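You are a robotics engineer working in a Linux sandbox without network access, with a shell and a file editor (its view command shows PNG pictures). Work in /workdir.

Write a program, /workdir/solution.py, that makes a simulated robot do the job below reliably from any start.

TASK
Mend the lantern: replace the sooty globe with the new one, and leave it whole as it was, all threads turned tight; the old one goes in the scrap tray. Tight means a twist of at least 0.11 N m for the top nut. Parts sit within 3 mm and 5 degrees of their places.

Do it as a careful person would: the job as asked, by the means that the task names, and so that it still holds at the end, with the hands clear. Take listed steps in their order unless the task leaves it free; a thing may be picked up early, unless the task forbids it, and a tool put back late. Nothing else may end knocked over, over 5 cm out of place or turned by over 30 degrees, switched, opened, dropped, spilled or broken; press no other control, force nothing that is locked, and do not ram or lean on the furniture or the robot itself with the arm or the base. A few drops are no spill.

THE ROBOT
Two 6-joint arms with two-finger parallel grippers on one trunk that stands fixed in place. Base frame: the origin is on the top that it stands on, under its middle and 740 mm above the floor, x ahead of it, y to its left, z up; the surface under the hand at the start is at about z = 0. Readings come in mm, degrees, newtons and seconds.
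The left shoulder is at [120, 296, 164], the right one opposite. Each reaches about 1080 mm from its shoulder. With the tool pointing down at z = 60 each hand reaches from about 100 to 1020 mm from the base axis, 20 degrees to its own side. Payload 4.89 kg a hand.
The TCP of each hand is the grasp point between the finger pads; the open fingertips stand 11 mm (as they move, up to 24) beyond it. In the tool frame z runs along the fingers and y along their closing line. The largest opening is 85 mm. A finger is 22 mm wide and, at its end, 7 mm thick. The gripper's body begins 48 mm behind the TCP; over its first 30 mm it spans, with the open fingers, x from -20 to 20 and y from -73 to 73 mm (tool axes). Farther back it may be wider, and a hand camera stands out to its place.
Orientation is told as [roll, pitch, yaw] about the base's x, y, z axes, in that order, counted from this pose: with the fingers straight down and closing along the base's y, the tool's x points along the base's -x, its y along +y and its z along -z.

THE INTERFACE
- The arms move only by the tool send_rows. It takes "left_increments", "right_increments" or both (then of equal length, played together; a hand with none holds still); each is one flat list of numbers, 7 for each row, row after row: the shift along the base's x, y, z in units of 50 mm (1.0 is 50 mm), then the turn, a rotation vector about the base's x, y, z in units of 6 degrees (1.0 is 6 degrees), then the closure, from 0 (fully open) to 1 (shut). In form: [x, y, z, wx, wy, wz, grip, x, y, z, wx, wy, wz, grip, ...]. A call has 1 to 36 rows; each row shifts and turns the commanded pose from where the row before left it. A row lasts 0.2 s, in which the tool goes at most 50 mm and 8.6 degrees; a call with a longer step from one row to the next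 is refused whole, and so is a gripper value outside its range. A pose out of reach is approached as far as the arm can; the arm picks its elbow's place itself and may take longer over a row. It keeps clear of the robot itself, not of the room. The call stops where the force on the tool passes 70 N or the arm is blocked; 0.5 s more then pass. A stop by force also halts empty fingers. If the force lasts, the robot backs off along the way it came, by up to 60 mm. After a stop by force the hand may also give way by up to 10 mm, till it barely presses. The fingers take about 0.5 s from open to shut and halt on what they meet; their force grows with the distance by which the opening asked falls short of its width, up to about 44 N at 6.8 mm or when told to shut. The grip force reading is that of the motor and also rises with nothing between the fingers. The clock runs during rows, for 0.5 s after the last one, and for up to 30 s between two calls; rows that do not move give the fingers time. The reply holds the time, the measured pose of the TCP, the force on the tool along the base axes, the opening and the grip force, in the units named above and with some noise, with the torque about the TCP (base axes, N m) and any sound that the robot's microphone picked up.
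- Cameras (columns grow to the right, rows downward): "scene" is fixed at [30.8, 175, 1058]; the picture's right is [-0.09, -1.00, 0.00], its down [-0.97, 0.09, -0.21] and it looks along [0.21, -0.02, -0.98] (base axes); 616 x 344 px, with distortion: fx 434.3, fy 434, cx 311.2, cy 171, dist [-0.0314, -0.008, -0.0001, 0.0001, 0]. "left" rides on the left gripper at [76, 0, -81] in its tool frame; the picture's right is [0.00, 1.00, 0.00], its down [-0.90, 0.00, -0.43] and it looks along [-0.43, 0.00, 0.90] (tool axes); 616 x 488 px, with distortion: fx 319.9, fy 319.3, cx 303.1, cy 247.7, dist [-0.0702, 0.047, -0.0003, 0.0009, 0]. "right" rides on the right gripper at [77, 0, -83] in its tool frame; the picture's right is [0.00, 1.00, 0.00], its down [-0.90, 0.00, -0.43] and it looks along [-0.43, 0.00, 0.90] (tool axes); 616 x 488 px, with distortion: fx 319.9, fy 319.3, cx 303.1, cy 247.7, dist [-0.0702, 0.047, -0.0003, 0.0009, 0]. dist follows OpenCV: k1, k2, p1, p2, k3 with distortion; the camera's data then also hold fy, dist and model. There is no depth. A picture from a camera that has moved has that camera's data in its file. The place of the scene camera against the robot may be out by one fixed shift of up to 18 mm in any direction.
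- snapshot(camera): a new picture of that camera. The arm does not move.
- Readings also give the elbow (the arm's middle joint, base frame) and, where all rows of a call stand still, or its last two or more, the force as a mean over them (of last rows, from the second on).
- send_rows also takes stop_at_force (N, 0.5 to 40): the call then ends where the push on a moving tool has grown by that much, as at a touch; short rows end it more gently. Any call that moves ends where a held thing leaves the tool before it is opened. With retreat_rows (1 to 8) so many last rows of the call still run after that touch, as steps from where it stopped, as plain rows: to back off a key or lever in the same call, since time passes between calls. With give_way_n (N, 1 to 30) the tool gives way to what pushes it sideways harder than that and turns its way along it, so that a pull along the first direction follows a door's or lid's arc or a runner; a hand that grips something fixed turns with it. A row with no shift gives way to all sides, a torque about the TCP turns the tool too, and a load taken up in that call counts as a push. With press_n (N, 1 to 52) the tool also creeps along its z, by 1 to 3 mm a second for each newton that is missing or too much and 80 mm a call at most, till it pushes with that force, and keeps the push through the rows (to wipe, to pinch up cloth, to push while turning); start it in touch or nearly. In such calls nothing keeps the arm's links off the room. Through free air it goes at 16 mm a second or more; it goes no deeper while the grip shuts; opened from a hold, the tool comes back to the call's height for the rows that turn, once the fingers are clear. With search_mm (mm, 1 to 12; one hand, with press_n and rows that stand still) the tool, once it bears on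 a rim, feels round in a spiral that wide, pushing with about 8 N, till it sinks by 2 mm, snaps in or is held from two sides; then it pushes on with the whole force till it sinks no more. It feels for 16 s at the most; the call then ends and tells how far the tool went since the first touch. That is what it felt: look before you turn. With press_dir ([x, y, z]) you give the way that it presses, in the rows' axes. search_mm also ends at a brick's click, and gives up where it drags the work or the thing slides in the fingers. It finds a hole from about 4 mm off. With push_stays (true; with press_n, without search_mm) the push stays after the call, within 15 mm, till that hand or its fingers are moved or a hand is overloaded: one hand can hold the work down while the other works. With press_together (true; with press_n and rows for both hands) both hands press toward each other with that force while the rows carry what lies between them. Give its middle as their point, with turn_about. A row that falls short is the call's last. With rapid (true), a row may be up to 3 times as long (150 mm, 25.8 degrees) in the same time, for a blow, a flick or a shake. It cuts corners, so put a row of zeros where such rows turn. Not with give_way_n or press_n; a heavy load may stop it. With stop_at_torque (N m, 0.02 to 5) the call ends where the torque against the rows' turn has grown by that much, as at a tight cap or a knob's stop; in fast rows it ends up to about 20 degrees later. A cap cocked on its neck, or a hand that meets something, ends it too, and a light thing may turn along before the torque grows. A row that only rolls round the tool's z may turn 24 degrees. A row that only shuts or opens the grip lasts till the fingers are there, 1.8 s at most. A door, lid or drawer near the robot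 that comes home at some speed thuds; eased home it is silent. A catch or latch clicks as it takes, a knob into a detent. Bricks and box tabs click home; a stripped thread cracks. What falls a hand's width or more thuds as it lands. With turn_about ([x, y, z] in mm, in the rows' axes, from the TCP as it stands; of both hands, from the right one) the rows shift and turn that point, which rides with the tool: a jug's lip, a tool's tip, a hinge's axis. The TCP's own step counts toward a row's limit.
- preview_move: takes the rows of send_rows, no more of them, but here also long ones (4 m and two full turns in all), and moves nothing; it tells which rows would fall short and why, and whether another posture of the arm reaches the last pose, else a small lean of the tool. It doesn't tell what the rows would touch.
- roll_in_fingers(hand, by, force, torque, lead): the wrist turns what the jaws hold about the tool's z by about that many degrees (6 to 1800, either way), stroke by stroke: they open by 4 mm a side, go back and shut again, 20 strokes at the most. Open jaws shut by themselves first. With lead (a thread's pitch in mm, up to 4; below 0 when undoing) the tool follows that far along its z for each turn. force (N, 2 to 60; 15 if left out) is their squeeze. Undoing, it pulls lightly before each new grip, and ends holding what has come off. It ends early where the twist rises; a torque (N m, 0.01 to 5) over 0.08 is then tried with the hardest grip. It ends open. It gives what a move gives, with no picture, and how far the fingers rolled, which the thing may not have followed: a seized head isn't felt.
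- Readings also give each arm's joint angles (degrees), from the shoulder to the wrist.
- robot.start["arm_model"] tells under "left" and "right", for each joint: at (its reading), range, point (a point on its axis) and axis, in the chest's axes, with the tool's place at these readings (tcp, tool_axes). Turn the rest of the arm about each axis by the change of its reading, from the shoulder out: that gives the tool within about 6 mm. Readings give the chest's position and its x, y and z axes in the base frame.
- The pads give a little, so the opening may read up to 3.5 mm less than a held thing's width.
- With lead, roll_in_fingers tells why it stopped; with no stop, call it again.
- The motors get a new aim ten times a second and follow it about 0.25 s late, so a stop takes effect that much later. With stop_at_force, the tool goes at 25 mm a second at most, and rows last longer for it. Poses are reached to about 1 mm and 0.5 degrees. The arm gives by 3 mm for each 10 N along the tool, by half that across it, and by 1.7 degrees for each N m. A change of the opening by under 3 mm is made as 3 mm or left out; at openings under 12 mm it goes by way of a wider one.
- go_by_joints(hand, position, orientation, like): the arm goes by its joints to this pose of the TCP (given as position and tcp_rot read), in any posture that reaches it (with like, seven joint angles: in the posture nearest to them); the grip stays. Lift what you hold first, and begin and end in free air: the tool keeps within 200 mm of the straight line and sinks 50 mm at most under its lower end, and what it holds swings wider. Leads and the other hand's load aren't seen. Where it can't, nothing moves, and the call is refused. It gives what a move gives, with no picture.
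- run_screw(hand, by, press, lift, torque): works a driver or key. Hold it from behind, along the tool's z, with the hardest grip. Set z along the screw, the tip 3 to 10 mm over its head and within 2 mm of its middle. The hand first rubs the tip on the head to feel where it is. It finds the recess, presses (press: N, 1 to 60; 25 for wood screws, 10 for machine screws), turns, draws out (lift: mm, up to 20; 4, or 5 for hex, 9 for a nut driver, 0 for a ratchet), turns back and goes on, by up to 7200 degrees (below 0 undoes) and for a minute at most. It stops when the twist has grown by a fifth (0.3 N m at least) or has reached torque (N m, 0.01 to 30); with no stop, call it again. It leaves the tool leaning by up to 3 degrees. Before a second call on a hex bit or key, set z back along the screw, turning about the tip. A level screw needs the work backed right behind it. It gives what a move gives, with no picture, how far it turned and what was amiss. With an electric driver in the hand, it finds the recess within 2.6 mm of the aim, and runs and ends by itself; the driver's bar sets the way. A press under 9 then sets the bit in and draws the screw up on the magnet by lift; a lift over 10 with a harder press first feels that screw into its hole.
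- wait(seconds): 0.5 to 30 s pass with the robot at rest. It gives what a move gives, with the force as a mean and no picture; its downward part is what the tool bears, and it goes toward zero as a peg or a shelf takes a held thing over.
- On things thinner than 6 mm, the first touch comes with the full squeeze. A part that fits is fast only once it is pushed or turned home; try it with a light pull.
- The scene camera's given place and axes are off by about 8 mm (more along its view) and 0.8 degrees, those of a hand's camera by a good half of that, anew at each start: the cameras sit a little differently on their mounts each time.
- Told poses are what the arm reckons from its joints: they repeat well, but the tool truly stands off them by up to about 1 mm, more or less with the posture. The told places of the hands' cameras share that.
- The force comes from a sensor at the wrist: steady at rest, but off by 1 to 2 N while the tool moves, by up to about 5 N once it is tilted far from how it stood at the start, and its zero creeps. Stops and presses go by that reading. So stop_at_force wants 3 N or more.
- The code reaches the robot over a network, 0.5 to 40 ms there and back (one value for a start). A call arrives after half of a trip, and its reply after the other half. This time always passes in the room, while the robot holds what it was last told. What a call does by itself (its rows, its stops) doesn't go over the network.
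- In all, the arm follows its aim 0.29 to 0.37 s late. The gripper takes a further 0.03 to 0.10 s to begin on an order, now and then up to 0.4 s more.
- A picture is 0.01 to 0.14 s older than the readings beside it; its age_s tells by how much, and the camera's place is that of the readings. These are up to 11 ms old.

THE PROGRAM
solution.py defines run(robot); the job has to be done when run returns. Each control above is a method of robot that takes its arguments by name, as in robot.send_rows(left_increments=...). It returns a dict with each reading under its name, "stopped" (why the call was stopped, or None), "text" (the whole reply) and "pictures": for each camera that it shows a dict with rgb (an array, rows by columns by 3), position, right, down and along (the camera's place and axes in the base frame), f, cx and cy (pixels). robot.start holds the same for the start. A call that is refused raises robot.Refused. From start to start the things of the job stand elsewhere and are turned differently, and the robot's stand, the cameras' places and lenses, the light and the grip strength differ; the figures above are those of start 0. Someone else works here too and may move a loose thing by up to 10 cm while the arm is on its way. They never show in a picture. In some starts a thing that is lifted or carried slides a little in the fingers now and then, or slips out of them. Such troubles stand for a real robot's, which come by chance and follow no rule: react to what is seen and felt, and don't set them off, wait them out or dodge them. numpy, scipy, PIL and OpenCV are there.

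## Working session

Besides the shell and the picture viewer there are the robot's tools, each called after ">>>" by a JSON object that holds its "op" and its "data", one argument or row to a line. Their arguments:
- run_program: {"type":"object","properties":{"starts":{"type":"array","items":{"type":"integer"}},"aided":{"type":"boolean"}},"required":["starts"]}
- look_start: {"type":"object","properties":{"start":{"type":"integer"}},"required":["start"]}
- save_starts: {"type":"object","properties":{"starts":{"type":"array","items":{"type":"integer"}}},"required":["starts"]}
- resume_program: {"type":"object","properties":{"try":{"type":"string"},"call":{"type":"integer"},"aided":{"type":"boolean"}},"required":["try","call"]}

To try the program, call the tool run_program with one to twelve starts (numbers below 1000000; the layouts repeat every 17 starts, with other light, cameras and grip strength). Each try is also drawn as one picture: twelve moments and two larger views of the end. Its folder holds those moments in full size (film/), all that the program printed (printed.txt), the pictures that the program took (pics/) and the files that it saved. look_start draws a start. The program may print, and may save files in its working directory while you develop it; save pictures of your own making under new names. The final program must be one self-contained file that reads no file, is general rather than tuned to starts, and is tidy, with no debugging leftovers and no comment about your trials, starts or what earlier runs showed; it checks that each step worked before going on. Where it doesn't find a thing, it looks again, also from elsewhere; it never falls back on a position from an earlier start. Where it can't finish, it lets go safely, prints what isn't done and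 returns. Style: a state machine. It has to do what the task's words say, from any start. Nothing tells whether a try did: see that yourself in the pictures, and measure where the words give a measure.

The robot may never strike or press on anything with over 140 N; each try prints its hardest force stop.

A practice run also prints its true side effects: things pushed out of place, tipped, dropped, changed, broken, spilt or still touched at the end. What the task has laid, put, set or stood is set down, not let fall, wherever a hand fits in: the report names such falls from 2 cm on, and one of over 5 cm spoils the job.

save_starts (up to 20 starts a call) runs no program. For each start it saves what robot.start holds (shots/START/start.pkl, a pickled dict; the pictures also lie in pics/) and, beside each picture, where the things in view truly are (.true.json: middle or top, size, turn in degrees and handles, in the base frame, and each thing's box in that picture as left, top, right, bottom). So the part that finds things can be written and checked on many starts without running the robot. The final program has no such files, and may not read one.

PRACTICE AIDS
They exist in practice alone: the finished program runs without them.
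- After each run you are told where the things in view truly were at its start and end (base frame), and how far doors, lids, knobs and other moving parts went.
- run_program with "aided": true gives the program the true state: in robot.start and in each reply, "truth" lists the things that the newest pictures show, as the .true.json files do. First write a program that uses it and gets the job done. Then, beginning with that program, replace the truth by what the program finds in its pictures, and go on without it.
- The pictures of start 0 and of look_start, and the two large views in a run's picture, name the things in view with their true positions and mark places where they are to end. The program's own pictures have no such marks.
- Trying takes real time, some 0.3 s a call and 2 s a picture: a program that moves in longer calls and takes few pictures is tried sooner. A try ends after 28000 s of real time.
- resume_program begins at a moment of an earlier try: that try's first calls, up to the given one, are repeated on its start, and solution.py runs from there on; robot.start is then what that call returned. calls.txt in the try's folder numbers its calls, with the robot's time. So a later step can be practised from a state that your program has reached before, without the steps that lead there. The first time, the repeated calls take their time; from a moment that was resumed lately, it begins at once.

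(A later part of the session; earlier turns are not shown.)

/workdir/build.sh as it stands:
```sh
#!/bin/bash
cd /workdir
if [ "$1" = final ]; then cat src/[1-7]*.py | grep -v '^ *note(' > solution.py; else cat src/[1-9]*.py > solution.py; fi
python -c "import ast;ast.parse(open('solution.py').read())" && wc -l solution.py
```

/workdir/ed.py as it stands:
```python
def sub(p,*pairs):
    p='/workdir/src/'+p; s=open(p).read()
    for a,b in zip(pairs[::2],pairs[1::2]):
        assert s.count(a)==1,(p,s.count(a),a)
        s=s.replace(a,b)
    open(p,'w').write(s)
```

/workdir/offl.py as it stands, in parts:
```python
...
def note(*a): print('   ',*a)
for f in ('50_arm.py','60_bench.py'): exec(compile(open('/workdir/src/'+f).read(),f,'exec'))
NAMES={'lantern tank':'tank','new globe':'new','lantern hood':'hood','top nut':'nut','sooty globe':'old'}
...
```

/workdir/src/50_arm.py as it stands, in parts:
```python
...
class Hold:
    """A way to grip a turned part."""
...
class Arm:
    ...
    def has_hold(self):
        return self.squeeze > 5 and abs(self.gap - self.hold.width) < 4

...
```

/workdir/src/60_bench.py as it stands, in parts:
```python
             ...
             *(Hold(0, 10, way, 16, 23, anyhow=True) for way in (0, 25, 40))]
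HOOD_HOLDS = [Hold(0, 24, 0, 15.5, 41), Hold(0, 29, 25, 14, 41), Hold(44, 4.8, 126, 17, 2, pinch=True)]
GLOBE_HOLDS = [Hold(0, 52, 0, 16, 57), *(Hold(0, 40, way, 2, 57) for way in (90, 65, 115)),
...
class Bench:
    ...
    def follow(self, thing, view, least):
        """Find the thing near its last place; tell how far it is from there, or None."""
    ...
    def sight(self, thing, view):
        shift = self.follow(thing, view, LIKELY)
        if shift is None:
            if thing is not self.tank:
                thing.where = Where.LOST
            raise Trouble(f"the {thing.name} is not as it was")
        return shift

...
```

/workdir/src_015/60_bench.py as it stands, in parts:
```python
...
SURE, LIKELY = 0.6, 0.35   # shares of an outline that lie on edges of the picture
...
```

```bash
cd /workdir && for s in 0 4 11 14; do echo == $s; grep -n "PRINT\|EXAMINED" runs/024_start$s/log.txt | sed 's/ *\* //' | cut -c1-110; done;  grep -n -B12 -A12 "was stopped on" runs/024_start11/log.txt | cut -c1-230
```

```text
== 0
41:EXAMINED lantern Where.TABLE [203.83 116.82  97.  ] 0.00 [0. 0. 1.] 0.87 [ -4.35  -0.34 -14.19  -0.33  -0.1
119:PRINT DROP hood side [440. -50. 130.] 0
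121:PRINT plan: the part has slipped out of the left hand
154:EXAMINED hood Where.TABLE [423.52 -35.79  19.5 ] 0.00 [0. 0. 1.] 0.97 [ -4.35  -0.34 -14.19  -0.33  -0.14 
169:PRINT FETCHED
172:PRINT DROP hood lantern [182. 155. 248.] 0
174:PRINT plan: the part has slipped out of the left hand
225:EXAMINED hood Where.TABLE [ 81.34 283.02  19.5 ] 0.00 [0. 0. 1.] 0.96 [ -4.35  -0.34 -14.19  -0.33  -0.14 
283:PRINT take: no hand can get at the hood
352:PRINT take: no hand can get at the hood
421:PRINT take: no hand can get at the hood
490:PRINT take: no hand can get at the hood
559:PRINT take: no hand can get at the hood
565:PRINT Not done: the sooty globe is not in its place; the new globe is not in its place; the hood is not in
== 4
41:EXAMINED lantern Where.TABLE [221.92 197.55  97.  ] 0.00 [0. 0. 1.] 0.87 [ 0.91 -1.99  1.48  0.3   0.09  0.
123:PRINT DROP hood side [250. -50. 130.] 0
125:PRINT plan: the part has slipped out of the left hand
158:EXAMINED hood Where.TABLE [246.9  -52.82  19.5 ] 0.00 [0. 0. 1.] 0.93 [ 0.91 -1.99  1.48  0.3   0.09  0.43
173:PRINT FETCHED
176:PRINT DROP hood lantern [274. 225. 248.] 0
178:PRINT plan: the part has slipped out of the left hand
237:EXAMINED hood Where.TABLE [459.26 192.43  25.34] 134.89 [ 0.71 -0.06 -0.71] 1.00 [ 0.91 -1.99  1.48  0.3  
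245:PRINT take: the hood is not as it was
290:EXAMINED hood Where.TABLE [459.19 192.4   25.34] 134.88 [ 0.71 -0.06 -0.71] 1.00 [ 0.91 -1.99  1.48  0.3  
337:EXAMINED hood Where.TABLE [339.05  61.74  19.5 ] 180.00 [ 0.  0. -1.] 0.97 [ 0.91 -1.99  1.48  0.3   0.09 
384:EXAMINED hood Where.TABLE [309.   -38.04  19.5 ] 0.00 [0. 0. 1.] 0.96 [ 0.91 -1.99  1.48  0.3   0.09  0.43
400:PRINT FETCHED
403:PRINT DROP hood high [250. -50. 110.] 20
405:PRINT plan: the part has slipped out of the left hand
438:EXAMINED hood Where.TABLE [256.32 -60.58  19.5 ] 0.00 [0. 0. 1.] 0.93 [ 0.91 -1.99  1.48  0.3   0.09  0.43
453:PRINT FETCHED
465:PRINT Not done: the sooty globe is not in its place; the new globe is not in its place; the hood is not in
== 11
41:EXAMINED lantern Where.TABLE [272.08   2.03  97.  ] 0.00 [0. 0. 1.] 0.87 [ 1.9  -4.53  2.24  0.11  0.17 -0.
122:PRINT DROP hood high [435. -45. 155.] 9
124:PRINT plan: the part has slipped out of the left hand
157:EXAMINED hood Where.TABLE [440.77 -44.86  19.5 ] 0.00 [0. 0. 1.] 0.98 [ 1.9  -4.53  2.24  0.11  0.17 -0.54
182:EXAMINED lantern Where.TABLE [272.52   2.3   97.  ] 0.00 [0. 0. 1.] 0.86 [-4.17 -1.45 -2.74 -0.07  0.33  0
199:PRINT FETCHED
202:PRINT DROP hood side [475. -80. 130.] 75
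204:PRINT plan: the part has slipped out of the right hand
240:EXAMINED hood Where.TABLE [ 398.17 -112.86   20.96] 179.33 [ 0.01 -0.   -1.  ] 0.91 [ 1.9  -4.53  2.24  0.
282:PRINT park: the right hand was stopped on its way
348:EXAMINED hood Where.TABLE [ 393.39 -109.02   19.5 ] 180.00 [ 0.  0. -1.] 0.91 [ 1.9  -4.53  2.24  0.11  0.
357:PRINT take: no hand can get at the hood
390:EXAMINED hood Where.TABLE [ 393.42 -109.05   21.03] 179.42 [ 0.   -0.01 -1.  ] 0.88 [ 1.9  -4.53  2.24  0.
398:PRINT take: no hand can get at the hood
433:EXAMINED hood Where.TABLE [ 393.39 -109.09   19.5 ] 180.00 [ 0.  0. -1.] 0.94 [ 1.9  -4.53  2.24  0.11  0.
441:PRINT take: no hand can get at the hood
478:EXAMINED hood Where.TABLE [ 393.3  -108.96   19.5 ] 180.00 [ 0.  0. -1.] 0.93 [ 1.9  -4.53  2.24  0.11  0.
486:PRINT take: no hand can get at the hood
492:PRINT Not done: the sooty globe is not in its place; the new globe is not in its place; the hood is not in
== 14
41:EXAMINED lantern Where.TABLE [206.27  46.46  97.  ] 0.00 [0. 0. 1.] 0.84 [-1.15 -0.99 -0.66 -0.22  0.2   0.
124:PRINT DROP hood lantern [159.  32. 248.] 0
126:PRINT plan: the part has slipped out of the left hand
185:EXAMINED hood Where.TABLE [ 87.05 -47.6   25.38] 134.71 [-0.1  0.7 -0.7] 0.79 [-1.15 -0.99 -0.66 -0.22  0.
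248:EXAMINED lantern Where.TABLE [206.86  45.68  97.  ] 0.00 [0. 0. 1.] 0.80 [-0.33 -0.71 -7.96  0.49  0.14  0
269:EXAMINED hood Where.TABLE [473.95   7.55  19.5 ] 0.00 [0. 0. 1.] 0.95 [-0.33 -0.71 -7.96  0.49  0.14  0.47
290:PRINT FETCHED
293:PRINT DROP hood lantern [206.  10. 248.] 0
295:PRINT plan: the part has slipped out of the right hand
370:EXAMINED hood Where.TABLE [ 146.98 -131.54   25.38] 134.72 [ 0.1  0.7 -0.7] 0.89 [-1.15 -0.99 -0.66 -0.22 
425:EXAMINED hood Where.TABLE [525.55 -20.15  19.5 ] 0.00 [0. 0. 1.] 0.95 [-1.15 -0.99 -0.66 -0.22  0.2   0.08
472:EXAMINED hood Where.TABLE [325.19 165.2   19.5 ] 0.00 [0. 0. 1.] 0.94 [-1.15 -0.99 -0.66 -0.22  0.2   0.08
487:PRINT FETCHED
490:PRINT DROP hood high [ 145. -100.  222.] 6
492:PRINT plan: the part has slipped out of the left hand
525:EXAMINED hood Where.TABLE [ 144.42 -103.94   19.5 ] 0.00 [0. 0. 1.] 0.96 [-1.15 -0.99 -0.66 -0.22  0.2   0
540:PRINT FETCHED
552:PRINT Not done: the sooty globe is not in its place; the new globe is not in its place; the hood is not in
270-226 park/choose/can_reach PREVIEW right hand would fall short: row 10, 11, 12 (row 10: the arm would meet the robot's body; short by 12.0 mm and 0.0 degrees; another posture of the arm reaches the last pose)
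271-227 park/choose/can_reach PREVIEW right hand would fall short: row 4, 5, 6, 7, 8, 9, 10, 11, 12, 13 (row 4: the arm would meet the robot's body; short by 13.0 mm and 14.0 degrees; no clear posture reaches the last pose from he
272-228 park/choose/can_reach PREVIEW right hand would fall short: row 4, 5, 6, 7, 8, 9, 10, 11, 12, 13, 14 (row 4: the arm would meet the robot's body; short by 18.0 mm and 15.0 degrees; no clear posture reaches the last pose fro
273-229 park/choose/can_reach PREVIEW right hand would fall short: row 14, 15 (row 14: joint 6 at its end (1 is at the shoulder); short by 14.0 mm and 0.0 degrees; another posture of the arm reaches the last pose)
274-230 park/choose/can_reach PREVIEW right hand would fall short: row 4, 5, 6, 7, 8, 9, 10, 11 (row 4: the arm would meet the robot's body; short by 7.0 mm and 11.0 degrees; no clear posture reaches the last pose from here; it do
275-231 park/choose/can_reach PREVIEW right hand would fall short: row 11, 12 (row 11: the arm would meet the robot's body; short by 52.0 mm and 0.0 degrees; another posture of the arm reaches the last pose)
276-232 park/choose/can_reach PREVIEW right hand would fall short: row 11, 12 (row 11: joint 4 at its end (1 is at the shoulder); short by 29.0 mm and 0.0 degrees; another posture of the arm reaches the last pose)
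277-233 park/choose/can_reach PREVIEW right hand would fall short: row 7, 8, 10, 11, 12 (row 7: the arm would meet the robot's body; short by 11.0 mm and 17.0 degrees; another posture of the arm reaches the last pose)
278-234 park/choose/can_reach PREVIEW right hand would fall short: row 4, 5, 6, 7, 8, 9, 10, 11, 12 (row 4: the arm would meet the robot's body; short by 8.0 mm and 11.0 degrees; no clear posture reaches the last pose from here; i
279-235 park/choose/can_reach PREVIEW right hand would fall short: row 7, 8, 9, 10, 11, 12 (row 7: the arm would meet the robot's body; short by 9.0 mm and 23.0 degrees; another posture of the arm reaches the last pose)
280-      * choose -67.94 [ 26.16 -64.93   0.  ] room 28.72
281-237 370.4 park/set_down/travel/go/move r x36  [357.0, -112.4, 79.1] [-53.7, -19.4, 80.7] F[-0.3, 0.0, 1.6] T-0.01 g0.0/19.2 stopped in row 6 (right hand): the held thing left the tool; the commanded pose is now the measured on
282:      * PRINT park: the right hand was stopped on its way
283-238 372.1 recover/draw_clear/feel/move r x5 {'stop_at_force': 4.5} [357.0, -112.4, 91.4] [-53.7, -19.4, 80.7] F[-0.2, 0.1, 0.9] T-0.02 g0.0/19.1 
284-239 park/choose/can_reach PREVIEW right hand would fall short: row 4, 5, 6, 7, 8, 9, 10, 11, 12 (row 4: the arm would meet the robot's body; short by 15.0 mm and 15.0 degrees; no clear posture reaches the last pose from here; 
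285-240 park/choose/can_reach PREVIEW right hand would fall short: row 4, 5, 6, 7, 8, 9, 10, 11, 12, 13, 14 (row 4: the arm would meet the robot's body; short by 73.0 mm and 14.0 degrees; another posture of the arm reaches the las
286-241 park/choose/can_reach PREVIEW right hand would fall short: row 4, 5, 6, 7, 8, 9, 10, 11, 12, 13, 14 (row 4: the arm would meet the robot's body; short by 71.0 mm and 13.0 degrees; no clear posture reaches the last pose fro
287-242 park/choose/can_reach PREVIEW right hand would fall short: row 4, 5, 6, 7, 8, 9, 10, 11, 12, 13 (row 4: the arm would meet the robot's body; short by 21.0 mm and 17.0 degrees; no clear posture reaches the last pose from he
288-243 park/choose/can_reach PREVIEW right hand would fall short: row 3, 4, 5, 6, 7, 8, 9, 10, 11, 12, 13, 14 (row 3: the arm would meet the robot's body; short by 5.0 mm and 3.0 degrees; no clear posture reaches the last pose fr
289-244 park/choose/can_reach PREVIEW right hand would fall short: row 4, 5, 6, 7, 8, 9, 10 (row 4: the arm would meet the robot's body; short by 13.0 mm and 21.0 degrees; no clear posture reaches the last pose from here; it does 
290-245 park/choose/can_reach PREVIEW right hand would fall short: row 4, 5, 6, 7, 8, 9, 10, 11, 12 (row 4: the arm would meet the robot's body; short by 13.0 mm and 13.0 degrees; another posture of the arm reaches the last pose)
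291-246 park/choose/can_reach PREVIEW right hand would fall short: row 4, 8, 9, 10, 11, 12, 13 (row 4: the arm would meet the robot's body; short by 74.0 mm and 13.0 degrees; another posture of the arm reaches the last pose)
292-247 park/choose/can_reach PREVIEW right hand would fall short: row 4, 5, 6, 7, 8, 9, 10, 11, 12, 13, 14 (row 4: the arm would meet the robot's body; short by 64.0 mm and 12.0 degrees; no clear posture reaches the last pose fro
293-248 park/choose/can_reach PREVIEW right hand would fall short: row 10, 11, 12 (row 10: the arm would meet the robot's body; short by 12.0 mm and 0.0 degrees; another posture of the arm reaches the last pose)
294-249 park/choose/can_reach PREVIEW right hand would fall short: row 4, 5, 6, 7, 8, 9, 10, 11, 12, 13 (row 4: the arm would meet the robot's body; short by 17.0 mm and 14.0 degrees; no clear posture reaches the last pose from he
```

View /workdir/runs/024_start11/film.png

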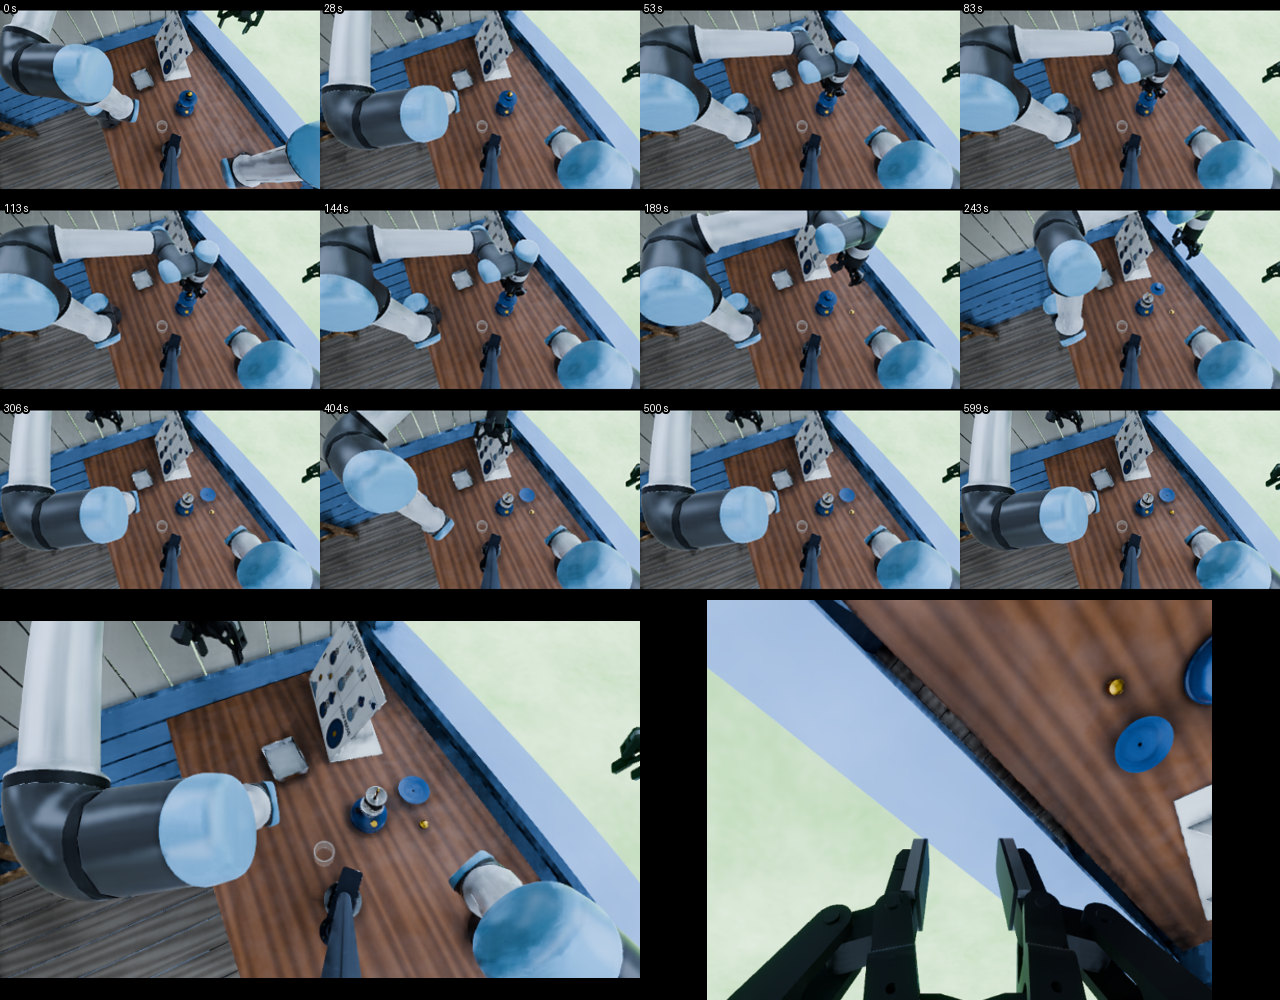

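```bash
cd /workdir && sed -n '241,262p;349,357p' runs/024_start11/log.txt | cut -c1-260; sed -n '238,246p;291,312p;338,358p' runs/024_start4/log.txt | grep -v SNAP | cut -c1-200
```

```text
199 take/choose_grasp/grasp_pose/choose/can_reach PREVIEW left hand would fall short: row 6, 7, 8 (row 6: the arm would meet the other arm; short by 110.0 mm and 0.0 degrees; another posture of the arm reaches the last pose)
200 343.1 take/choose_grasp/grasp_pose/use/travel/rise/move l x7  [398.5, -112.9, 320.6] [0.0, -0.1, -165.2] F[-0.4, -0.1, 0.1] T-0.02 g85.2/0.1 
201 349.2 take/choose_grasp/grasp_pose/use/travel/go/move l x27  [369.4, 438.9, 399.7] [0.0, 0.0, -0.2] F[-0.1, 0.3, 0.0] T-0.01 g85.2/0.1 
202 take/choose_grasp/grasp_pose/choose/can_reach PREVIEW right hand would fall short: row 5, 6, 7 (row 5: the arm would meet the robot's body; short by 132.0 mm and 0.0 degrees; another posture of the arm reaches the last pose)
203 take/choose_grasp/grasp_pose/choose/can_reach PREVIEW right hand would fall short: row 8, 9, 10 (row 8: the arm would meet the robot's body; short by 132.0 mm and 0.0 degrees; another posture of the arm reaches the last pose)
      * choose 91.60 [  1.26 -54.62   0.  ] room 10.45
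206 353.0 take/close_in/overlook/travel/go/move r x15  [396.4, -57.4, 319.3] [0.1, 0.2, 91.4] F[-0.7, 0.3, 0.4] T0.02 g85.2/0.0 
207 take/close_in/overlook/look SNAP right 
      * fit follow v1 1 49 [ 399.07 -114.6    40.46] d [ 1.12 -1.82  0.  ] lean [ 54.9  170.72] sup 1.00
208 356.8 take/close_in/travel/go/move r x15  [307.5, -116.3, 67.7] [-54.7, 0.0, 91.4] F[0.3, -0.1, 1.5] T0.05 g85.2/0.1 
209 take/close_in/look SNAP right 
      * fit follow v1 1 49 [ 398.45 -114.2    40.46] d [-0.62  0.4   0.  ] lean [ 54.9  170.72] sup 0.78
210 358.4 take/close_in/go/move r x2  [307.5, -116.3, 67.8] [-54.7, 0.0, 91.4] F[0.3, -0.3, 1.5] T0.08 g34.0/0.0 
211 361.4 take/close_in/feel/move r x12 {'stop_at_force': 3.5} [340.3, -115.0, 44.5] [-54.7, 0.0, 91.4] F[-0.4, 0.5, 1.5] T-0.02 g34.0/0.1 
212 362.5 take/close_in/settle/move r x2  [340.2, -115.0, 44.5] [-54.7, 0.0, 91.4] F[-0.5, 0.3, 1.4] T0.0 g34.0/0.0 
213 363.6 take/close_in/settle/move r x2  [340.5, -115.9, 45.4] [-54.7, 0.0, 91.4] F[0.0, 0.1, 1.6] T-0.01 g34.0/0.0 
214 365.1 take/clasp/grip/move r x2  [340.5, -115.9, 45.9] [-54.9, 0.1, 91.4] F[0.8, -0.1, 3.8] T-0.04 g3.2/20.5 
215 366.7 take/lift/draw_clear/feel/move r x5 {'stop_at_force': 4.5} [340.4, -115.9, 56.9] [-54.7, 0.0, 91.4] F[0.1, -0.5, 0.1] T0.04 g3.2/20.2 
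216 take/lift/look_past_load/look SNAP right tank[272.0, 3.0, 97.0]y-150t0 new[102.0, 90.0, 35.0]y52t0 hood[397.0, -114.0, 26.0]y-11t175 nut[301.0, -169.0, 10.0]y49t0 soo[272.0, 2.0, 119.0]y-148t0 tray[375.0, 332.0, 13.0]y-135t0
      * fit look_past_load v1 1 49 [ 397.9  -114.42   47.18] d [-0.43 -0.23 -4.08] lean [ -17.6 -178.4] sup 0.40
217 park/choose/can_reach PREVIEW right hand would fall short: row 4, 5, 6, 7, 8, 9, 10, 11, 12, 13 (row 4: the arm would meet the robot's body; short by 8.0 mm and 13.0 degrees; no clear posture reaches the last pose from here; it do
218 park/choose/can_reach PREVIEW right hand would fall short: row 8, 9, 10, 11, 12, 13, 14 (row 8: the arm would meet the robot's body; short by 18.0 mm and 15.0 degrees; another posture of the arm reaches the last pose)
294 take/choose_grasp/grasp_pose/choose/can_reach PREVIEW left hand would fall short: row 6, 7, 8 (row 6: the arm would meet the other arm; short by 113.0 mm and 0.0 degrees; another posture of the arm reaches the last pose)
295 437.8 take/choose_grasp/grasp_pose/use/travel/rise/move l x6  [381.1, -107.3, 320.3] [-0.1, -0.2, -166.1] F[-0.3, 0.3, 0.0] T-0.01 g85.2/0.1 
296 443.9 take/choose_grasp/grasp_pose/use/travel/go/move l x27  [369.1, 438.3, 399.4] [-0.2, 0.0, 0.0] F[-0.1, 0.1, 0.0] T0.0 g85.2/0.0 
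297 445.0 take/choose_grasp/grasp_pose/use/travel/go/move l x2  [369.9, 440.7, 400.3] [-0.2, 0.0, 0.0] F[-0.2, -0.1, -0.1] T0.0 g85.2/0.1 
298 take/choose_grasp/grasp_pose/choose/can_reach PREVIEW right hand would fall short: row 5, 6, 7 (row 5: the arm would meet the robot's body; short by 142.0 mm and 0.0 degrees; another posture of the arm reaches the last pose)
299 take/choose_grasp/grasp_pose/choose/can_reach PREVIEW right hand would fall short: row 8, 9, 10 (row 8: the arm would meet the robot's body; short by 141.0 mm and 0.0 degrees; another posture of the arm reaches the last pose)
300 take/choose_grasp/grasp_pose/choose/can_reach PREVIEW right hand would fall short: row 9, 10 (row 9: the arm would meet the robot's body; short by 44.0 mm and 0.0 degrees; another posture of the arm reaches the last pose)
301 take/choose_grasp/grasp_pose/choose/can_reach PREVIEW right hand would fall short: row 6, 7 (row 6: the arm would meet the robot's body; short by 49.0 mm and 0.0 degrees; another posture of the arm reaches the last pose)
      * PRINT take: no hand can get at the hood
      * choose -62.26 [-37.35   0.87   0.  ] room 33.40
205 340.4 take/close_in/overlook/travel/go/move l x12  [484.6, 143.6, 320.3] [-0.1, 0.0, -62.4] F[0.0, 0.0, -0.2] T-0.01 g84.8/0.1 
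      * fit follow v1 1 49 [445.3  193.61  39.1 ] d [-0.19 -0.01  0.  ] lean [ 11.54 134.4 ] sup 1.00
207 343.5 take/close_in/travel/go/move l x12  [472.4, 262.5, 107.1] [-20.5, -32.2, -56.5] F[0.5, 2.0, -1.1] T0.0 g84.8/0.0 
      * fit follow v1 1 49 [445.24 194.3   39.1 ] d [-0.06  0.69  0.  ] lean [ 11.54 134.4 ] sup 0.34
      * PRINT take: the hood is not as it was
209 345.0 recover/let_go/grip/move l x2  [472.3, 262.5, 107.1] [-20.5, -32.1, -56.5] F[0.8, 1.9, -0.8] T-0.03 g34.0/0.0 
      * choose -62.37 [-37.46   0.95   0.  ] room 33.31
244 393.2 take/close_in/overlook/travel/go/move l x12  [485.0, 144.4, 319.9] [-0.2, 0.0, -62.5] F[0.4, 0.2, 0.0] T-0.01 g85.2/0.1 
      * fit follow v1 1 49 [445.4  193.63  39.1 ] d [-0.03 -0.01  0.  ] lean [ 12.06 134.34] sup 1.00
246 396.3 take/close_in/travel/go/move l x12  [473.1, 263.3, 106.8] [-20.4, -32.2, -56.5] F[1.3, 0.9, -1.5] T-0.08 g85.2/0.0 
      * fit follow v1 1 49 [445.57 194.01  39.1 ] d [0.17 0.38 0.  ] lean [ 12.06 134.34] sup 0.36
248 397.8 take/close_in/go/move l x2  [473.6, 264.4, 106.9] [-20.4, -32.1, -56.5] F[1.1, 1.3, -1.6] T-0.06 g34.4/0.1 
249 401.1 take/close_in/feel/move l x13 {'stop_at_force': 3.5} [472.4, 235.0, 69.8] [-20.4, -32.1, -56.5] F[0.9, 1.8, -1.3] T-0.04 g34.4/0.0 
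250 402.1 take/close_in/settle/move l x2  [472.5, 235.0, 69.8] [-20.4, -32.1, -56.5] F[1.1, 1.5, -1.3] T-0.06 g34.4/0.1 
251 403.6 take/clasp/grip/move l x2  [472.5, 235.0, 70.0] [-20.4, -32.2, -56.5] F[0.7, 1.7, -0.6] T-0.05 g3.6/18.8 
252 405.2 take/lift/draw_clear/feel/move l x5 {'stop_at_force': 4.5} [472.8, 235.1, 81.6] [-20.3, -32.1, -56.5] F[0.7, 2.1, -2.5] T-0.05 g3.6/18.9 
      * fit look_past_load v1 1 49 [446.46 194.61  51.27] d [0.54 0.45 0.66] lean [ 12.06 133.42] sup 0.56
      * choose -7.14 [ 79.22 -11.11   0.  ] room 40.00
255 413.6 park/set_down/travel/go/move l x36  [340.6, 23.8, 118.2] [64.4, 5.2, -11.1] F[1.3, -2.7, 0.0] T0.12 g3.6/18.6 
256 415.2 park/set_down/travel/go/move l x5  [311.1, -0.9, 99.8] [79.8, -0.7, -8.1] F[1.8, -3.0, -1.0] T0.18 g3.6/19.0 
      * fit look_past_load v1 1 49 [316.87  42.21  62.97] d [-0.93  0.49  0.5 ] lean [-45.24   6.24] sup 0.40
258 416.5 park/set_down/go/move l x3  [312.4, -1.3, 84.3] [80.1, -0.4, -7.6] F[2.1, -3.6, -0.8] T0.23 g3.6/18.6 
259 420.9 park/set_down/feel/move l x22 {'stop_at_force': 3.5} [312.3, -2.6, 61.8] [80.2, -0.4, -7.6] F[1.5, -3.7, 1.5] T0.18 g3.6/19.1 stopped in row 19 (left hand): the force on the tool changed by 
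260 422.1 park/set_down/release/let_go/grip/move l x2  [311.9, -1.8, 61.5] [80.3, -0.4, -7.6] F[1.5, -3.3, -0.8] T0.12 g34.0/0.1 
      * choose -15.00 [ 52.16 -13.98   0.  ] room 40.00
278 445.1 take/close_in/travel/rise/move l x7  [337.6, 62.4, 320.0] [-0.1, -0.1, -154.9] F[0.1, 0.5, -0.3] T-0.04 g85.2/0.1 
279 452.4 take/close_in/travel/go/move l x33  [315.7, -22.7, 66.8] [53.9, -0.1, -15.1] F[1.4, -1.5, 1.1] T0.11 g85.2/0.1 
      * fit follow v1 1 49 [339.36  61.78  39.  ] d [0.32 0.04 0.  ] lean [-0.  0.] sup 0.79
281 453.9 take/close_in/go/move l x2  [315.7, -22.7, 66.9] [53.9, -0.1, -15.1] F[1.2, -1.5, 1.2] T0.07 g33.6/0.0 
282 456.7 take/close_in/feel/move l x11 {'stop_at_force': 3.5} [323.6, 7.6, 43.5] [53.8, -0.1, -15.1] F[1.1, -1.9, 0.3] T0.09 g33.6/0.0 
283 457.8 take/close_in/settle/move l x2  [323.5, 7.6, 43.4] [53.9, -0.1, -15.1] F[1.1, -1.8, 0.5] T0.08 g33.6/0.1 
284 458.9 take/close_in/settle/move l x2  [324.6, 6.0, 44.5] [53.9, -0.1, -15.1] F[0.7, -1.8, 0.1] T0.03 g33.6/0.0 
285 460.3 take/clasp/grip/move l x2  [324.7, 6.4, 45.3] [54.2, 0.0, -15.2] F[0.9, -0.5, 3.6] T0.03 g3.1/19.2 
286 462.0 take/lift/draw_clear/feel/move l x5 {'stop_at_force': 4.5} [324.5, 6.2, 56.2] [53.8, -0.1, -15.1] F[0.8, -1.9, -0.3] T0.04 g3.1/18.2 
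      * fit look_past_load v1 1 49 [339.09  61.27  44.59] d [ 0.03 -0.3  -4.91] lean [169.7  -55.02] sup 0.53
      * choose -187.14 [ 79.34 -10.24   0.  ] room 40.00
289 469.2 park/set_down/travel/go/move l x31  [311.5, -5.5, 95.3] [-80.2, 0.2, 172.4] F[1.9, -2.6, -1.6] T0.18 g3.1/18.1 
      * fit look_past_load v1 1 49 [317.49  41.78  64.68] d [-0.74 -0.17  2.29] lean [-43.87   5.41] sup 0.13
291 470.5 park/set_down/go/move l x3  [311.4, -5.5, 80.2] [-80.1, 0.2, 172.4] F[1.7, -3.1, -1.5] T0.17 g3.1/17.8 
292 474.4 park/set_down/feel/move l x22 {'stop_at_force': 3.5} [311.4, -5.8, 60.0] [-80.3, 0.2, 172.5] F[1.4, -2.9, 0.6] T0.14 g3.1/18.4 stopped in row 17 (left hand): the force on the tool changed by
293 475.6 park/set_down/release/let_go/grip/move l x2  [311.4, -5.8, 60.0] [-80.3, 0.2, 172.5] F[1.7, -3.3, -0.1] T0.16 g34.0/0.5 
294 477.7 park/set_down/go/move l x7  [304.2, -59.4, 69.9] [-80.1, 0.3, 172.5] F[1.8, -3.0, -0.3] T0.17 g34.0/0.3 
```

```bash
cd /workdir && cat > /tmp/e.py <<'EOF'
from ed import sub
sub('50_arm.py','''return self.squeeze > 5 and abs(self.gap - self.hold.width) < 4''','''return self.squeeze > 5 and abs(self.gap - self.hold.width) < min(4, 0.7 * self.hold.width)''')
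sub('60_bench.py','''Hold(44, 4.8, 126, 17, 2, pinch=True)''','''Hold(44, 4.8, 126, 17, 3, pinch=True)''',
'''shift = self.follow(thing, view, LIKELY)''','''shift = self.follow(thing, view, LIKELY if thing.axes is None else 0.2)''')
EOF
python /tmp/e.py; ./build.sh
```

```text
1811 solution.py
```

>>> {"op": "run_program", "data": {
  "starts": [34,35,36,37,38,39,40,41,42,43,44,45],
  "aided": true
}}

```text
start 34: the program ran to its end; ended at 521 s after 299 calls; force stops 0; side effects: none; picture: runs/025_start34/film.png
truly, at the start (base frame, mm): lantern tank middle [203.0, 116.0, 97.0], turned -94.0 degrees; new globe middle [294.0, -84.0, 35.0], turned -116.0 degrees; lantern hood middle [203.0, 116.0, 165.0], turned -94.0 degrees; top nut middle [203.0, 116.0, 194.0], turned -94.0 degrees; sooty globe middle [203.0, 116.0, 119.0], turned -94.0 degrees; scrap tray top [280.0, 450.0, 4.0], turned -90.0 degrees; lantern leaflet middle [562.0, 295.0, 133.0], turned -74.0 degrees; scrap tray middle [280.0, 450.0, 13.0], turned -90.0 degrees
truly, at the end (base frame, mm): lantern tank middle [209.0, 113.0, 97.0], turned -88.0 degrees; new globe middle [209.0, 113.0, 119.0], turned -121.0 degrees; lantern hood middle [208.0, 112.0, 164.0], turned -81.0 degrees; top nut middle [209.0, 113.0, 194.0], turned 53.0 degrees; sooty globe middle [276.0, 449.0, 39.0], turned -50.0 degrees; scrap tray top [280.0, 450.0, 4.0], turned -90.0 degrees; lantern leaflet middle [562.0, 295.0, 133.0], turned -74.0 degrees; scrap tray middle [280.0, 450.0, 13.0], turned -90.0 degrees
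The lantern is mended.
300 calls 1001 s

start 35: the program ran to its end; ended at 514 s after 291 calls; force stops 0; side effects: none; picture: runs/025_start35/film.png
truly, at the start (base frame, mm): lantern tank middle [205.0, 12.0, 97.0], turned -112.0 degrees; new globe middle [341.0, -254.0, 35.0], turned -153.0 degrees; lantern hood middle [205.0, 12.0, 165.0], turned -112.0 degrees; top nut middle [205.0, 12.0, 194.0], turned -112.0 degrees; scrap tray top [230.0, 300.0, 4.0], turned -90.0 degrees; lantern leaflet middle [582.0, 356.0, 133.0], turned -91.0 degrees
truly, at the end (base frame, mm): lantern tank middle [207.0, 13.0, 97.0], turned -112.0 degrees; new globe middle [207.0, 13.0, 119.0], turned -146.0 degrees; lantern hood middle [207.0, 13.0, 164.0], turned -122.0 degrees; top nut middle [207.0, 13.0, 194.0], turned 92.0 degrees; sooty globe middle [227.0, 301.0, 39.0], turned -106.0 degrees; scrap tray top [230.0, 300.0, 4.0], turned -90.0 degrees; lantern leaflet middle [582.0, 356.0, 133.0], turned -91.0 degrees; scrap tray middle [230.0, 300.0, 13.0], turned -90.0 degrees
The lantern is mended.
292 calls 995 s

start 36: the program ran to its end; ended at 548 s after 332 calls; force stops 0; side effects: none; picture: runs/025_start36/film.png
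truly, at the start (base frame, mm): lantern tank middle [299.0, -58.0, 97.0], turned -126.0 degrees; new globe middle [228.0, -249.0, 35.0], turned 33.0 degrees; lantern hood middle [299.0, -58.0, 165.0], turned -126.0 degrees; top nut middle [299.0, -58.0, 194.0], turned -126.0 degrees; sooty globe middle [299.0, -58.0, 119.0], turned -126.0 degrees; scrap tray top [230.0, 200.0, 4.0], turned -90.0 degrees; lantern leaflet middle [629.0, 155.0, 133.0], turned -89.0 degrees
truly, at the end (base frame, mm): lantern tank middle [302.0, -57.0, 97.0], turned -127.0 degrees; new globe middle [303.0, -57.0, 119.0], turned 55.0 degrees; lantern hood middle [302.0, -57.0, 164.0], turned -46.0 degrees; top nut middle [302.0, -57.0, 194.0], turned 37.0 degrees; sooty globe middle [230.0, 198.0, 39.0], turned -101.0 degrees; scrap tray top [230.0, 200.0, 4.0], turned -90.0 degrees
The lantern is mended.
333 calls 1048 s

start 37: the program ran to its end; ended at 552 s after 314 calls; force stops 0; side effects: none; picture: runs/025_start37/film.png
truly, at the start (base frame, mm): lantern tank middle [161.0, 127.0, 97.0], turned -91.0 degrees; new globe middle [204.0, -34.0, 35.0], turned 99.0 degrees; lantern hood middle [161.0, 127.0, 165.0], turned -91.0 degrees; top nut middle [161.0, 127.0, 194.0], turned -91.0 degrees; scrap tray top [280.0, 450.0, 4.0], turned -90.0 degrees; lantern leaflet middle [619.0, 384.0, 133.0], turned -106.0 degrees; scrap tray middle [280.0, 450.0, 13.0], turned -90.0 degrees
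truly, at the end (base frame, mm): lantern tank middle [167.0, 128.0, 97.0], turned -94.0 degrees; lantern hood middle [167.0, 128.0, 164.0], turned -102.0 degrees; top nut middle [167.0, 128.0, 194.0], turned -15.0 degrees; sooty globe middle [277.0, 451.0, 39.0], turned -55.0 degrees; scrap tray top [280.0, 450.0, 4.0], turned -90.0 degrees; lantern leaflet middle [619.0, 384.0, 133.0], turned -106.0 degrees; scrap tray middle [280.0, 450.0, 13.0], turned -90.0 degrees
The lantern is mended.
315 calls 1106 s

start 38: the program ran to its end; ended at 518 s after 298 calls; force stops 0; side effects: none; picture: runs/025_start38/film.png
truly, at the start (base frame, mm): lantern tank middle [223.0, 199.0, 97.0], turned -165.0 degrees; new globe middle [141.0, 48.0, 35.0], turned 125.0 degrees; lantern hood middle [223.0, 199.0, 165.0], turned -165.0 degrees; top nut middle [223.0, 199.0, 194.0], turned -165.0 degrees; sooty globe middle [223.0, 199.0, 119.0], turned -165.0 degrees; scrap tray top [445.0, 403.0, 4.0], turned -135.0 degrees; lantern leaflet middle [623.0, 162.0, 133.0], turned -117.0 degrees
truly, at the end (base frame, mm): lantern tank middle [226.0, 196.0, 97.0], turned -161.0 degrees; new globe middle [226.0, 196.0, 119.0], turned 157.0 degrees; lantern hood middle [226.0, 197.0, 164.0], turned -176.0 degrees; top nut middle [226.0, 196.0, 194.0], turned 53.0 degrees; sooty globe middle [447.0, 405.0, 39.0], turned -144.0 degrees; scrap tray top [445.0, 403.0, 4.0], turned -135.0 degrees; scrap tray middle [445.0, 403.0, 13.0], turned -135.0 degrees
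The lantern is mended.
299 calls 1013 s

start 39: the program ran to its end; ended at 488 s after 286 calls; force stops 0; side effects: none; picture: runs/025_start39/film.png
truly, at the start (base frame, mm): lantern tank middle [337.0, 168.0, 97.0], turned -169.0 degrees; new globe middle [164.0, 102.0, 35.0], turned -106.0 degrees; lantern hood middle [337.0, 168.0, 165.0], turned -169.0 degrees; top nut middle [337.0, 168.0, 194.0], turned -169.0 degrees; sooty globe middle [337.0, 168.0, 119.0], turned -169.0 degrees; scrap tray top [445.0, 403.0, 4.0], turned -135.0 degrees; scrap tray middle [445.0, 403.0, 13.0], turned -135.0 degrees; lantern leaflet middle [660.0, 158.0, 133.0], turned -137.0 degrees
truly, at the end (base frame, mm): lantern tank middle [337.0, 171.0, 97.0], turned -166.0 degrees; new globe middle [337.0, 171.0, 119.0], turned -83.0 degrees; lantern hood middle [337.0, 171.0, 164.0], turned -164.0 degrees; top nut middle [337.0, 171.0, 194.0], turned 40.0 degrees; sooty globe middle [446.0, 401.0, 39.0], turned -168.0 degrees; scrap tray top [445.0, 403.0, 4.0], turned -135.0 degrees; scrap tray middle [445.0, 403.0, 13.0], turned -135.0 degrees
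The lantern is mended.
287 calls 982 s

start 40: the program ran to its end; ended at 520 s after 286 calls; force stops 0; side effects: none; picture: runs/025_start40/film.png
truly, at the start (base frame, mm): lantern tank middle [177.0, 12.0, 97.0], turned -163.0 degrees; new globe middle [110.0, -125.0, 35.0], turned -75.0 degrees; lantern hood middle [177.0, 12.0, 165.0], turned -163.0 degrees; top nut middle [177.0, 12.0, 194.0], turned -163.0 degrees; sooty globe middle [177.0, 12.0, 119.0], turned -163.0 degrees; scrap tray top [304.0, 262.0, 4.0], turned -135.0 degrees; lantern leaflet middle [590.0, 75.0, 133.0], turned -144.0 degrees
truly, at the end (base frame, mm): lantern tank middle [181.0, 9.0, 97.0], turned -166.0 degrees; new globe middle [181.0, 9.0, 119.0], turned -63.0 degrees; lantern hood middle [181.0, 9.0, 164.0], turned -138.0 degrees; top nut middle [181.0, 9.0, 194.0], turned 45.0 degrees; sooty globe middle [303.0, 263.0, 39.0], turned -120.0 degrees; scrap tray top [304.0, 262.0, 4.0], turned -135.0 degrees; scrap tray middle [304.0, 262.0, 13.0], turned -135.0 degrees
The lantern is mended.
287 calls 1055 s

start 41: the program ran to its end; ended at 525 s after 304 calls; force stops 0; side effects: none; picture: runs/025_start41/film.png
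truly, at the start (base frame, mm): lantern tank middle [40.0, 153.0, 97.0], turned -113.0 degrees; new globe middle [251.0, 69.0, 35.0], turned -57.0 degrees; lantern hood middle [40.0, 153.0, 165.0], turned -113.0 degrees; top nut middle [40.0, 153.0, 194.0], turned -113.0 degrees; sooty globe middle [40.0, 153.0, 119.0], turned -113.0 degrees; scrap tray top [375.0, 332.0, 4.0], turned -135.0 degrees
truly, at the end (base frame, mm): lantern tank middle [39.0, 155.0, 97.0], turned -115.0 degrees; new globe middle [39.0, 155.0, 119.0], turned -79.0 degrees; lantern hood middle [39.0, 154.0, 164.0], turned -83.0 degrees; top nut middle [39.0, 155.0, 194.0], turned 54.0 degrees; sooty globe middle [375.0, 328.0, 39.0], turned -68.0 degrees; scrap tray top [375.0, 332.0, 4.0], turned -135.0 degrees; scrap tray middle [375.0, 332.0, 13.0], turned -135.0 degrees
The lantern is mended.
305 calls 1049 s

start 42: the program ran to its end; ended at 732 s after 426 calls; force stops 1, the hardest at 74 N; side effects: none; picture: runs/025_start42/film.png
truly, at the start (base frame, mm): lantern tank middle [216.0, 108.0, 97.0], turned -68.0 degrees; new globe middle [99.0, -43.0, 35.0], turned 29.0 degrees; lantern hood middle [216.0, 108.0, 165.0], turned -68.0 degrees; top nut middle [216.0, 108.0, 194.0], turned -68.0 degrees; scrap tray top [375.0, 332.0, 4.0], turned -135.0 degrees; lantern leaflet middle [572.0, 24.0, 133.0], turned -148.0 degrees
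truly, at the end (base frame, mm): lantern tank middle [194.0, 140.0, 97.0], turned -102.0 degrees; lantern hood middle [194.0, 140.0, 164.0], turned -56.0 degrees; top nut middle [194.0, 140.0, 194.0], turned 145.0 degrees; sooty globe middle [376.0, 332.0, 39.0], turned 27.0 degrees; scrap tray top [375.0, 332.0, 4.0], turned -135.0 degrees; scrap tray middle [375.0, 332.0, 13.0], turned -135.0 degrees
scrap: the part has slipped out of the left hand
The lantern is mended.
427 calls 1249 s

start 43: the program ran to its end; ended at 496 s after 289 calls; force stops 0; side effects: none; picture: runs/025_start43/film.png
truly, at the start (base frame, mm): lantern tank middle [230.0, 111.0, 97.0], turned -146.0 degrees; new globe middle [103.0, 162.0, 35.0], turned 62.0 degrees; lantern hood middle [230.0, 111.0, 165.0], turned -146.0 degrees; top nut middle [230.0, 111.0, 194.0], turned -146.0 degrees; sooty globe middle [230.0, 111.0, 119.0], turned -146.0 degrees; scrap tray top [445.0, 403.0, 4.0], turned -135.0 degrees; scrap tray middle [445.0, 403.0, 13.0], turned -135.0 degrees
truly, at the end (base frame, mm): lantern tank middle [233.0, 111.0, 97.0], turned -145.0 degrees; new globe middle [232.0, 111.0, 119.0], turned 67.0 degrees; lantern hood middle [233.0, 111.0, 164.0], turned -170.0 degrees; top nut middle [233.0, 111.0, 194.0], turned 43.0 degrees; sooty globe middle [446.0, 400.0, 39.0], turned -113.0 degrees; scrap tray top [445.0, 403.0, 4.0], turned -135.0 degrees; scrap tray middle [445.0, 403.0, 13.0], turned -135.0 degrees
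The lantern is mended.
290 calls 990 s

start 44: the program ran to its end; ended at 526 s after 308 calls; force stops 0; side effects: none; picture: runs/025_start44/film.png
truly, at the start (base frame, mm): lantern tank middle [131.0, -15.0, 97.0], turned -95.0 degrees; new globe middle [199.0, -178.0, 35.0], turned -23.0 degrees; lantern hood middle [131.0, -15.0, 165.0], turned -95.0 degrees; top nut middle [131.0, -15.0, 194.0], turned -95.0 degrees; sooty globe middle [131.0, -15.0, 119.0], turned -95.0 degrees; scrap tray top [191.0, 146.0, 4.0], turned 7.0 degrees
truly, at the end (base frame, mm): lantern tank middle [133.0, -21.0, 97.0], turned -99.0 degrees; new globe middle [134.0, -21.0, 119.0], turned -98.0 degrees; lantern hood middle [133.0, -21.0, 164.0], turned -104.0 degrees; top nut middle [133.0, -21.0, 194.0], turned 79.0 degrees; sooty globe middle [188.0, 148.0, 39.0], turned -38.0 degrees; scrap tray top [191.0, 146.0, 4.0], turned 7.0 degrees; lantern leaflet middle [517.0, 388.0, 133.0], turned -100.0 degrees
The lantern is mended.
309 calls 1080 s

start 45: the program ran to its end; ended at 499 s after 285 calls; force stops 0; side effects: none; picture: runs/025_start45/film.png
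truly, at the start (base frame, mm): lantern tank middle [273.0, 1.0, 97.0], turned -154.0 degrees; new globe middle [102.0, 90.0, 35.0], turned 52.0 degrees; lantern hood middle [273.0, 1.0, 165.0], turned -154.0 degrees; top nut middle [273.0, 1.0, 194.0], turned -154.0 degrees; scrap tray top [375.0, 332.0, 4.0], turned -135.0 degrees; lantern leaflet middle [650.0, 211.0, 133.0], turned -149.0 degrees; scrap tray middle [375.0, 332.0, 13.0], turned -135.0 degrees
truly, at the end (base frame, mm): lantern tank middle [272.0, 0.0, 97.0], turned -155.0 degrees; lantern hood middle [272.0, -1.0, 164.0], turned -152.0 degrees; top nut middle [272.0, 0.0, 194.0], turned 74.0 degrees; sooty globe middle [379.0, 334.0, 39.0], turned -114.0 degrees; scrap tray top [375.0, 332.0, 4.0], turned -135.0 degrees; scrap tray middle [375.0, 332.0, 13.0], turned -135.0 degrees
The lantern is mended.
286 calls 1004 s
```

```bash
cd /workdir && grep -n "PRINT\|EXAMINED" runs/025_start42/log.txt | sed 's/ *\* //' | cut -c1-130; grep -n "stopped" runs/025_start42/log.txt | grep -v "force on the tool changed\|torque" | cut -c1-300
```

```text
41:EXAMINED lantern Where.TABLE [215.72 108.39  97.  ] 0.00 [0. 0. 1.] 0.87 [-0.35 -0.81 -0.75 -0.39 -0.06 -0.15]
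153:PRINT scrap: the part has slipped out of the left hand
320:EXAMINED sooty globe Where.ROD [195.57 140.7  118.91] 0.77 [-0.01  0.01  1.  ] 0.87 [-0.35 -0.81 -0.75 -0.39 -0.06 -0.15]
534:PRINT The lantern is mended.
152:129 245.7 scrap/travel/go/move l x21  [321.9, 192.2, 141.1] [-0.9, -0.5, -34.6] F[3.4, 1.2, 11.3] T0.14 g66.8/40.8 stopped in row 13 (left hand): the force on the tool passed its limit at 74 N (the readings are from after the stop); the commanded pose is now the me
```

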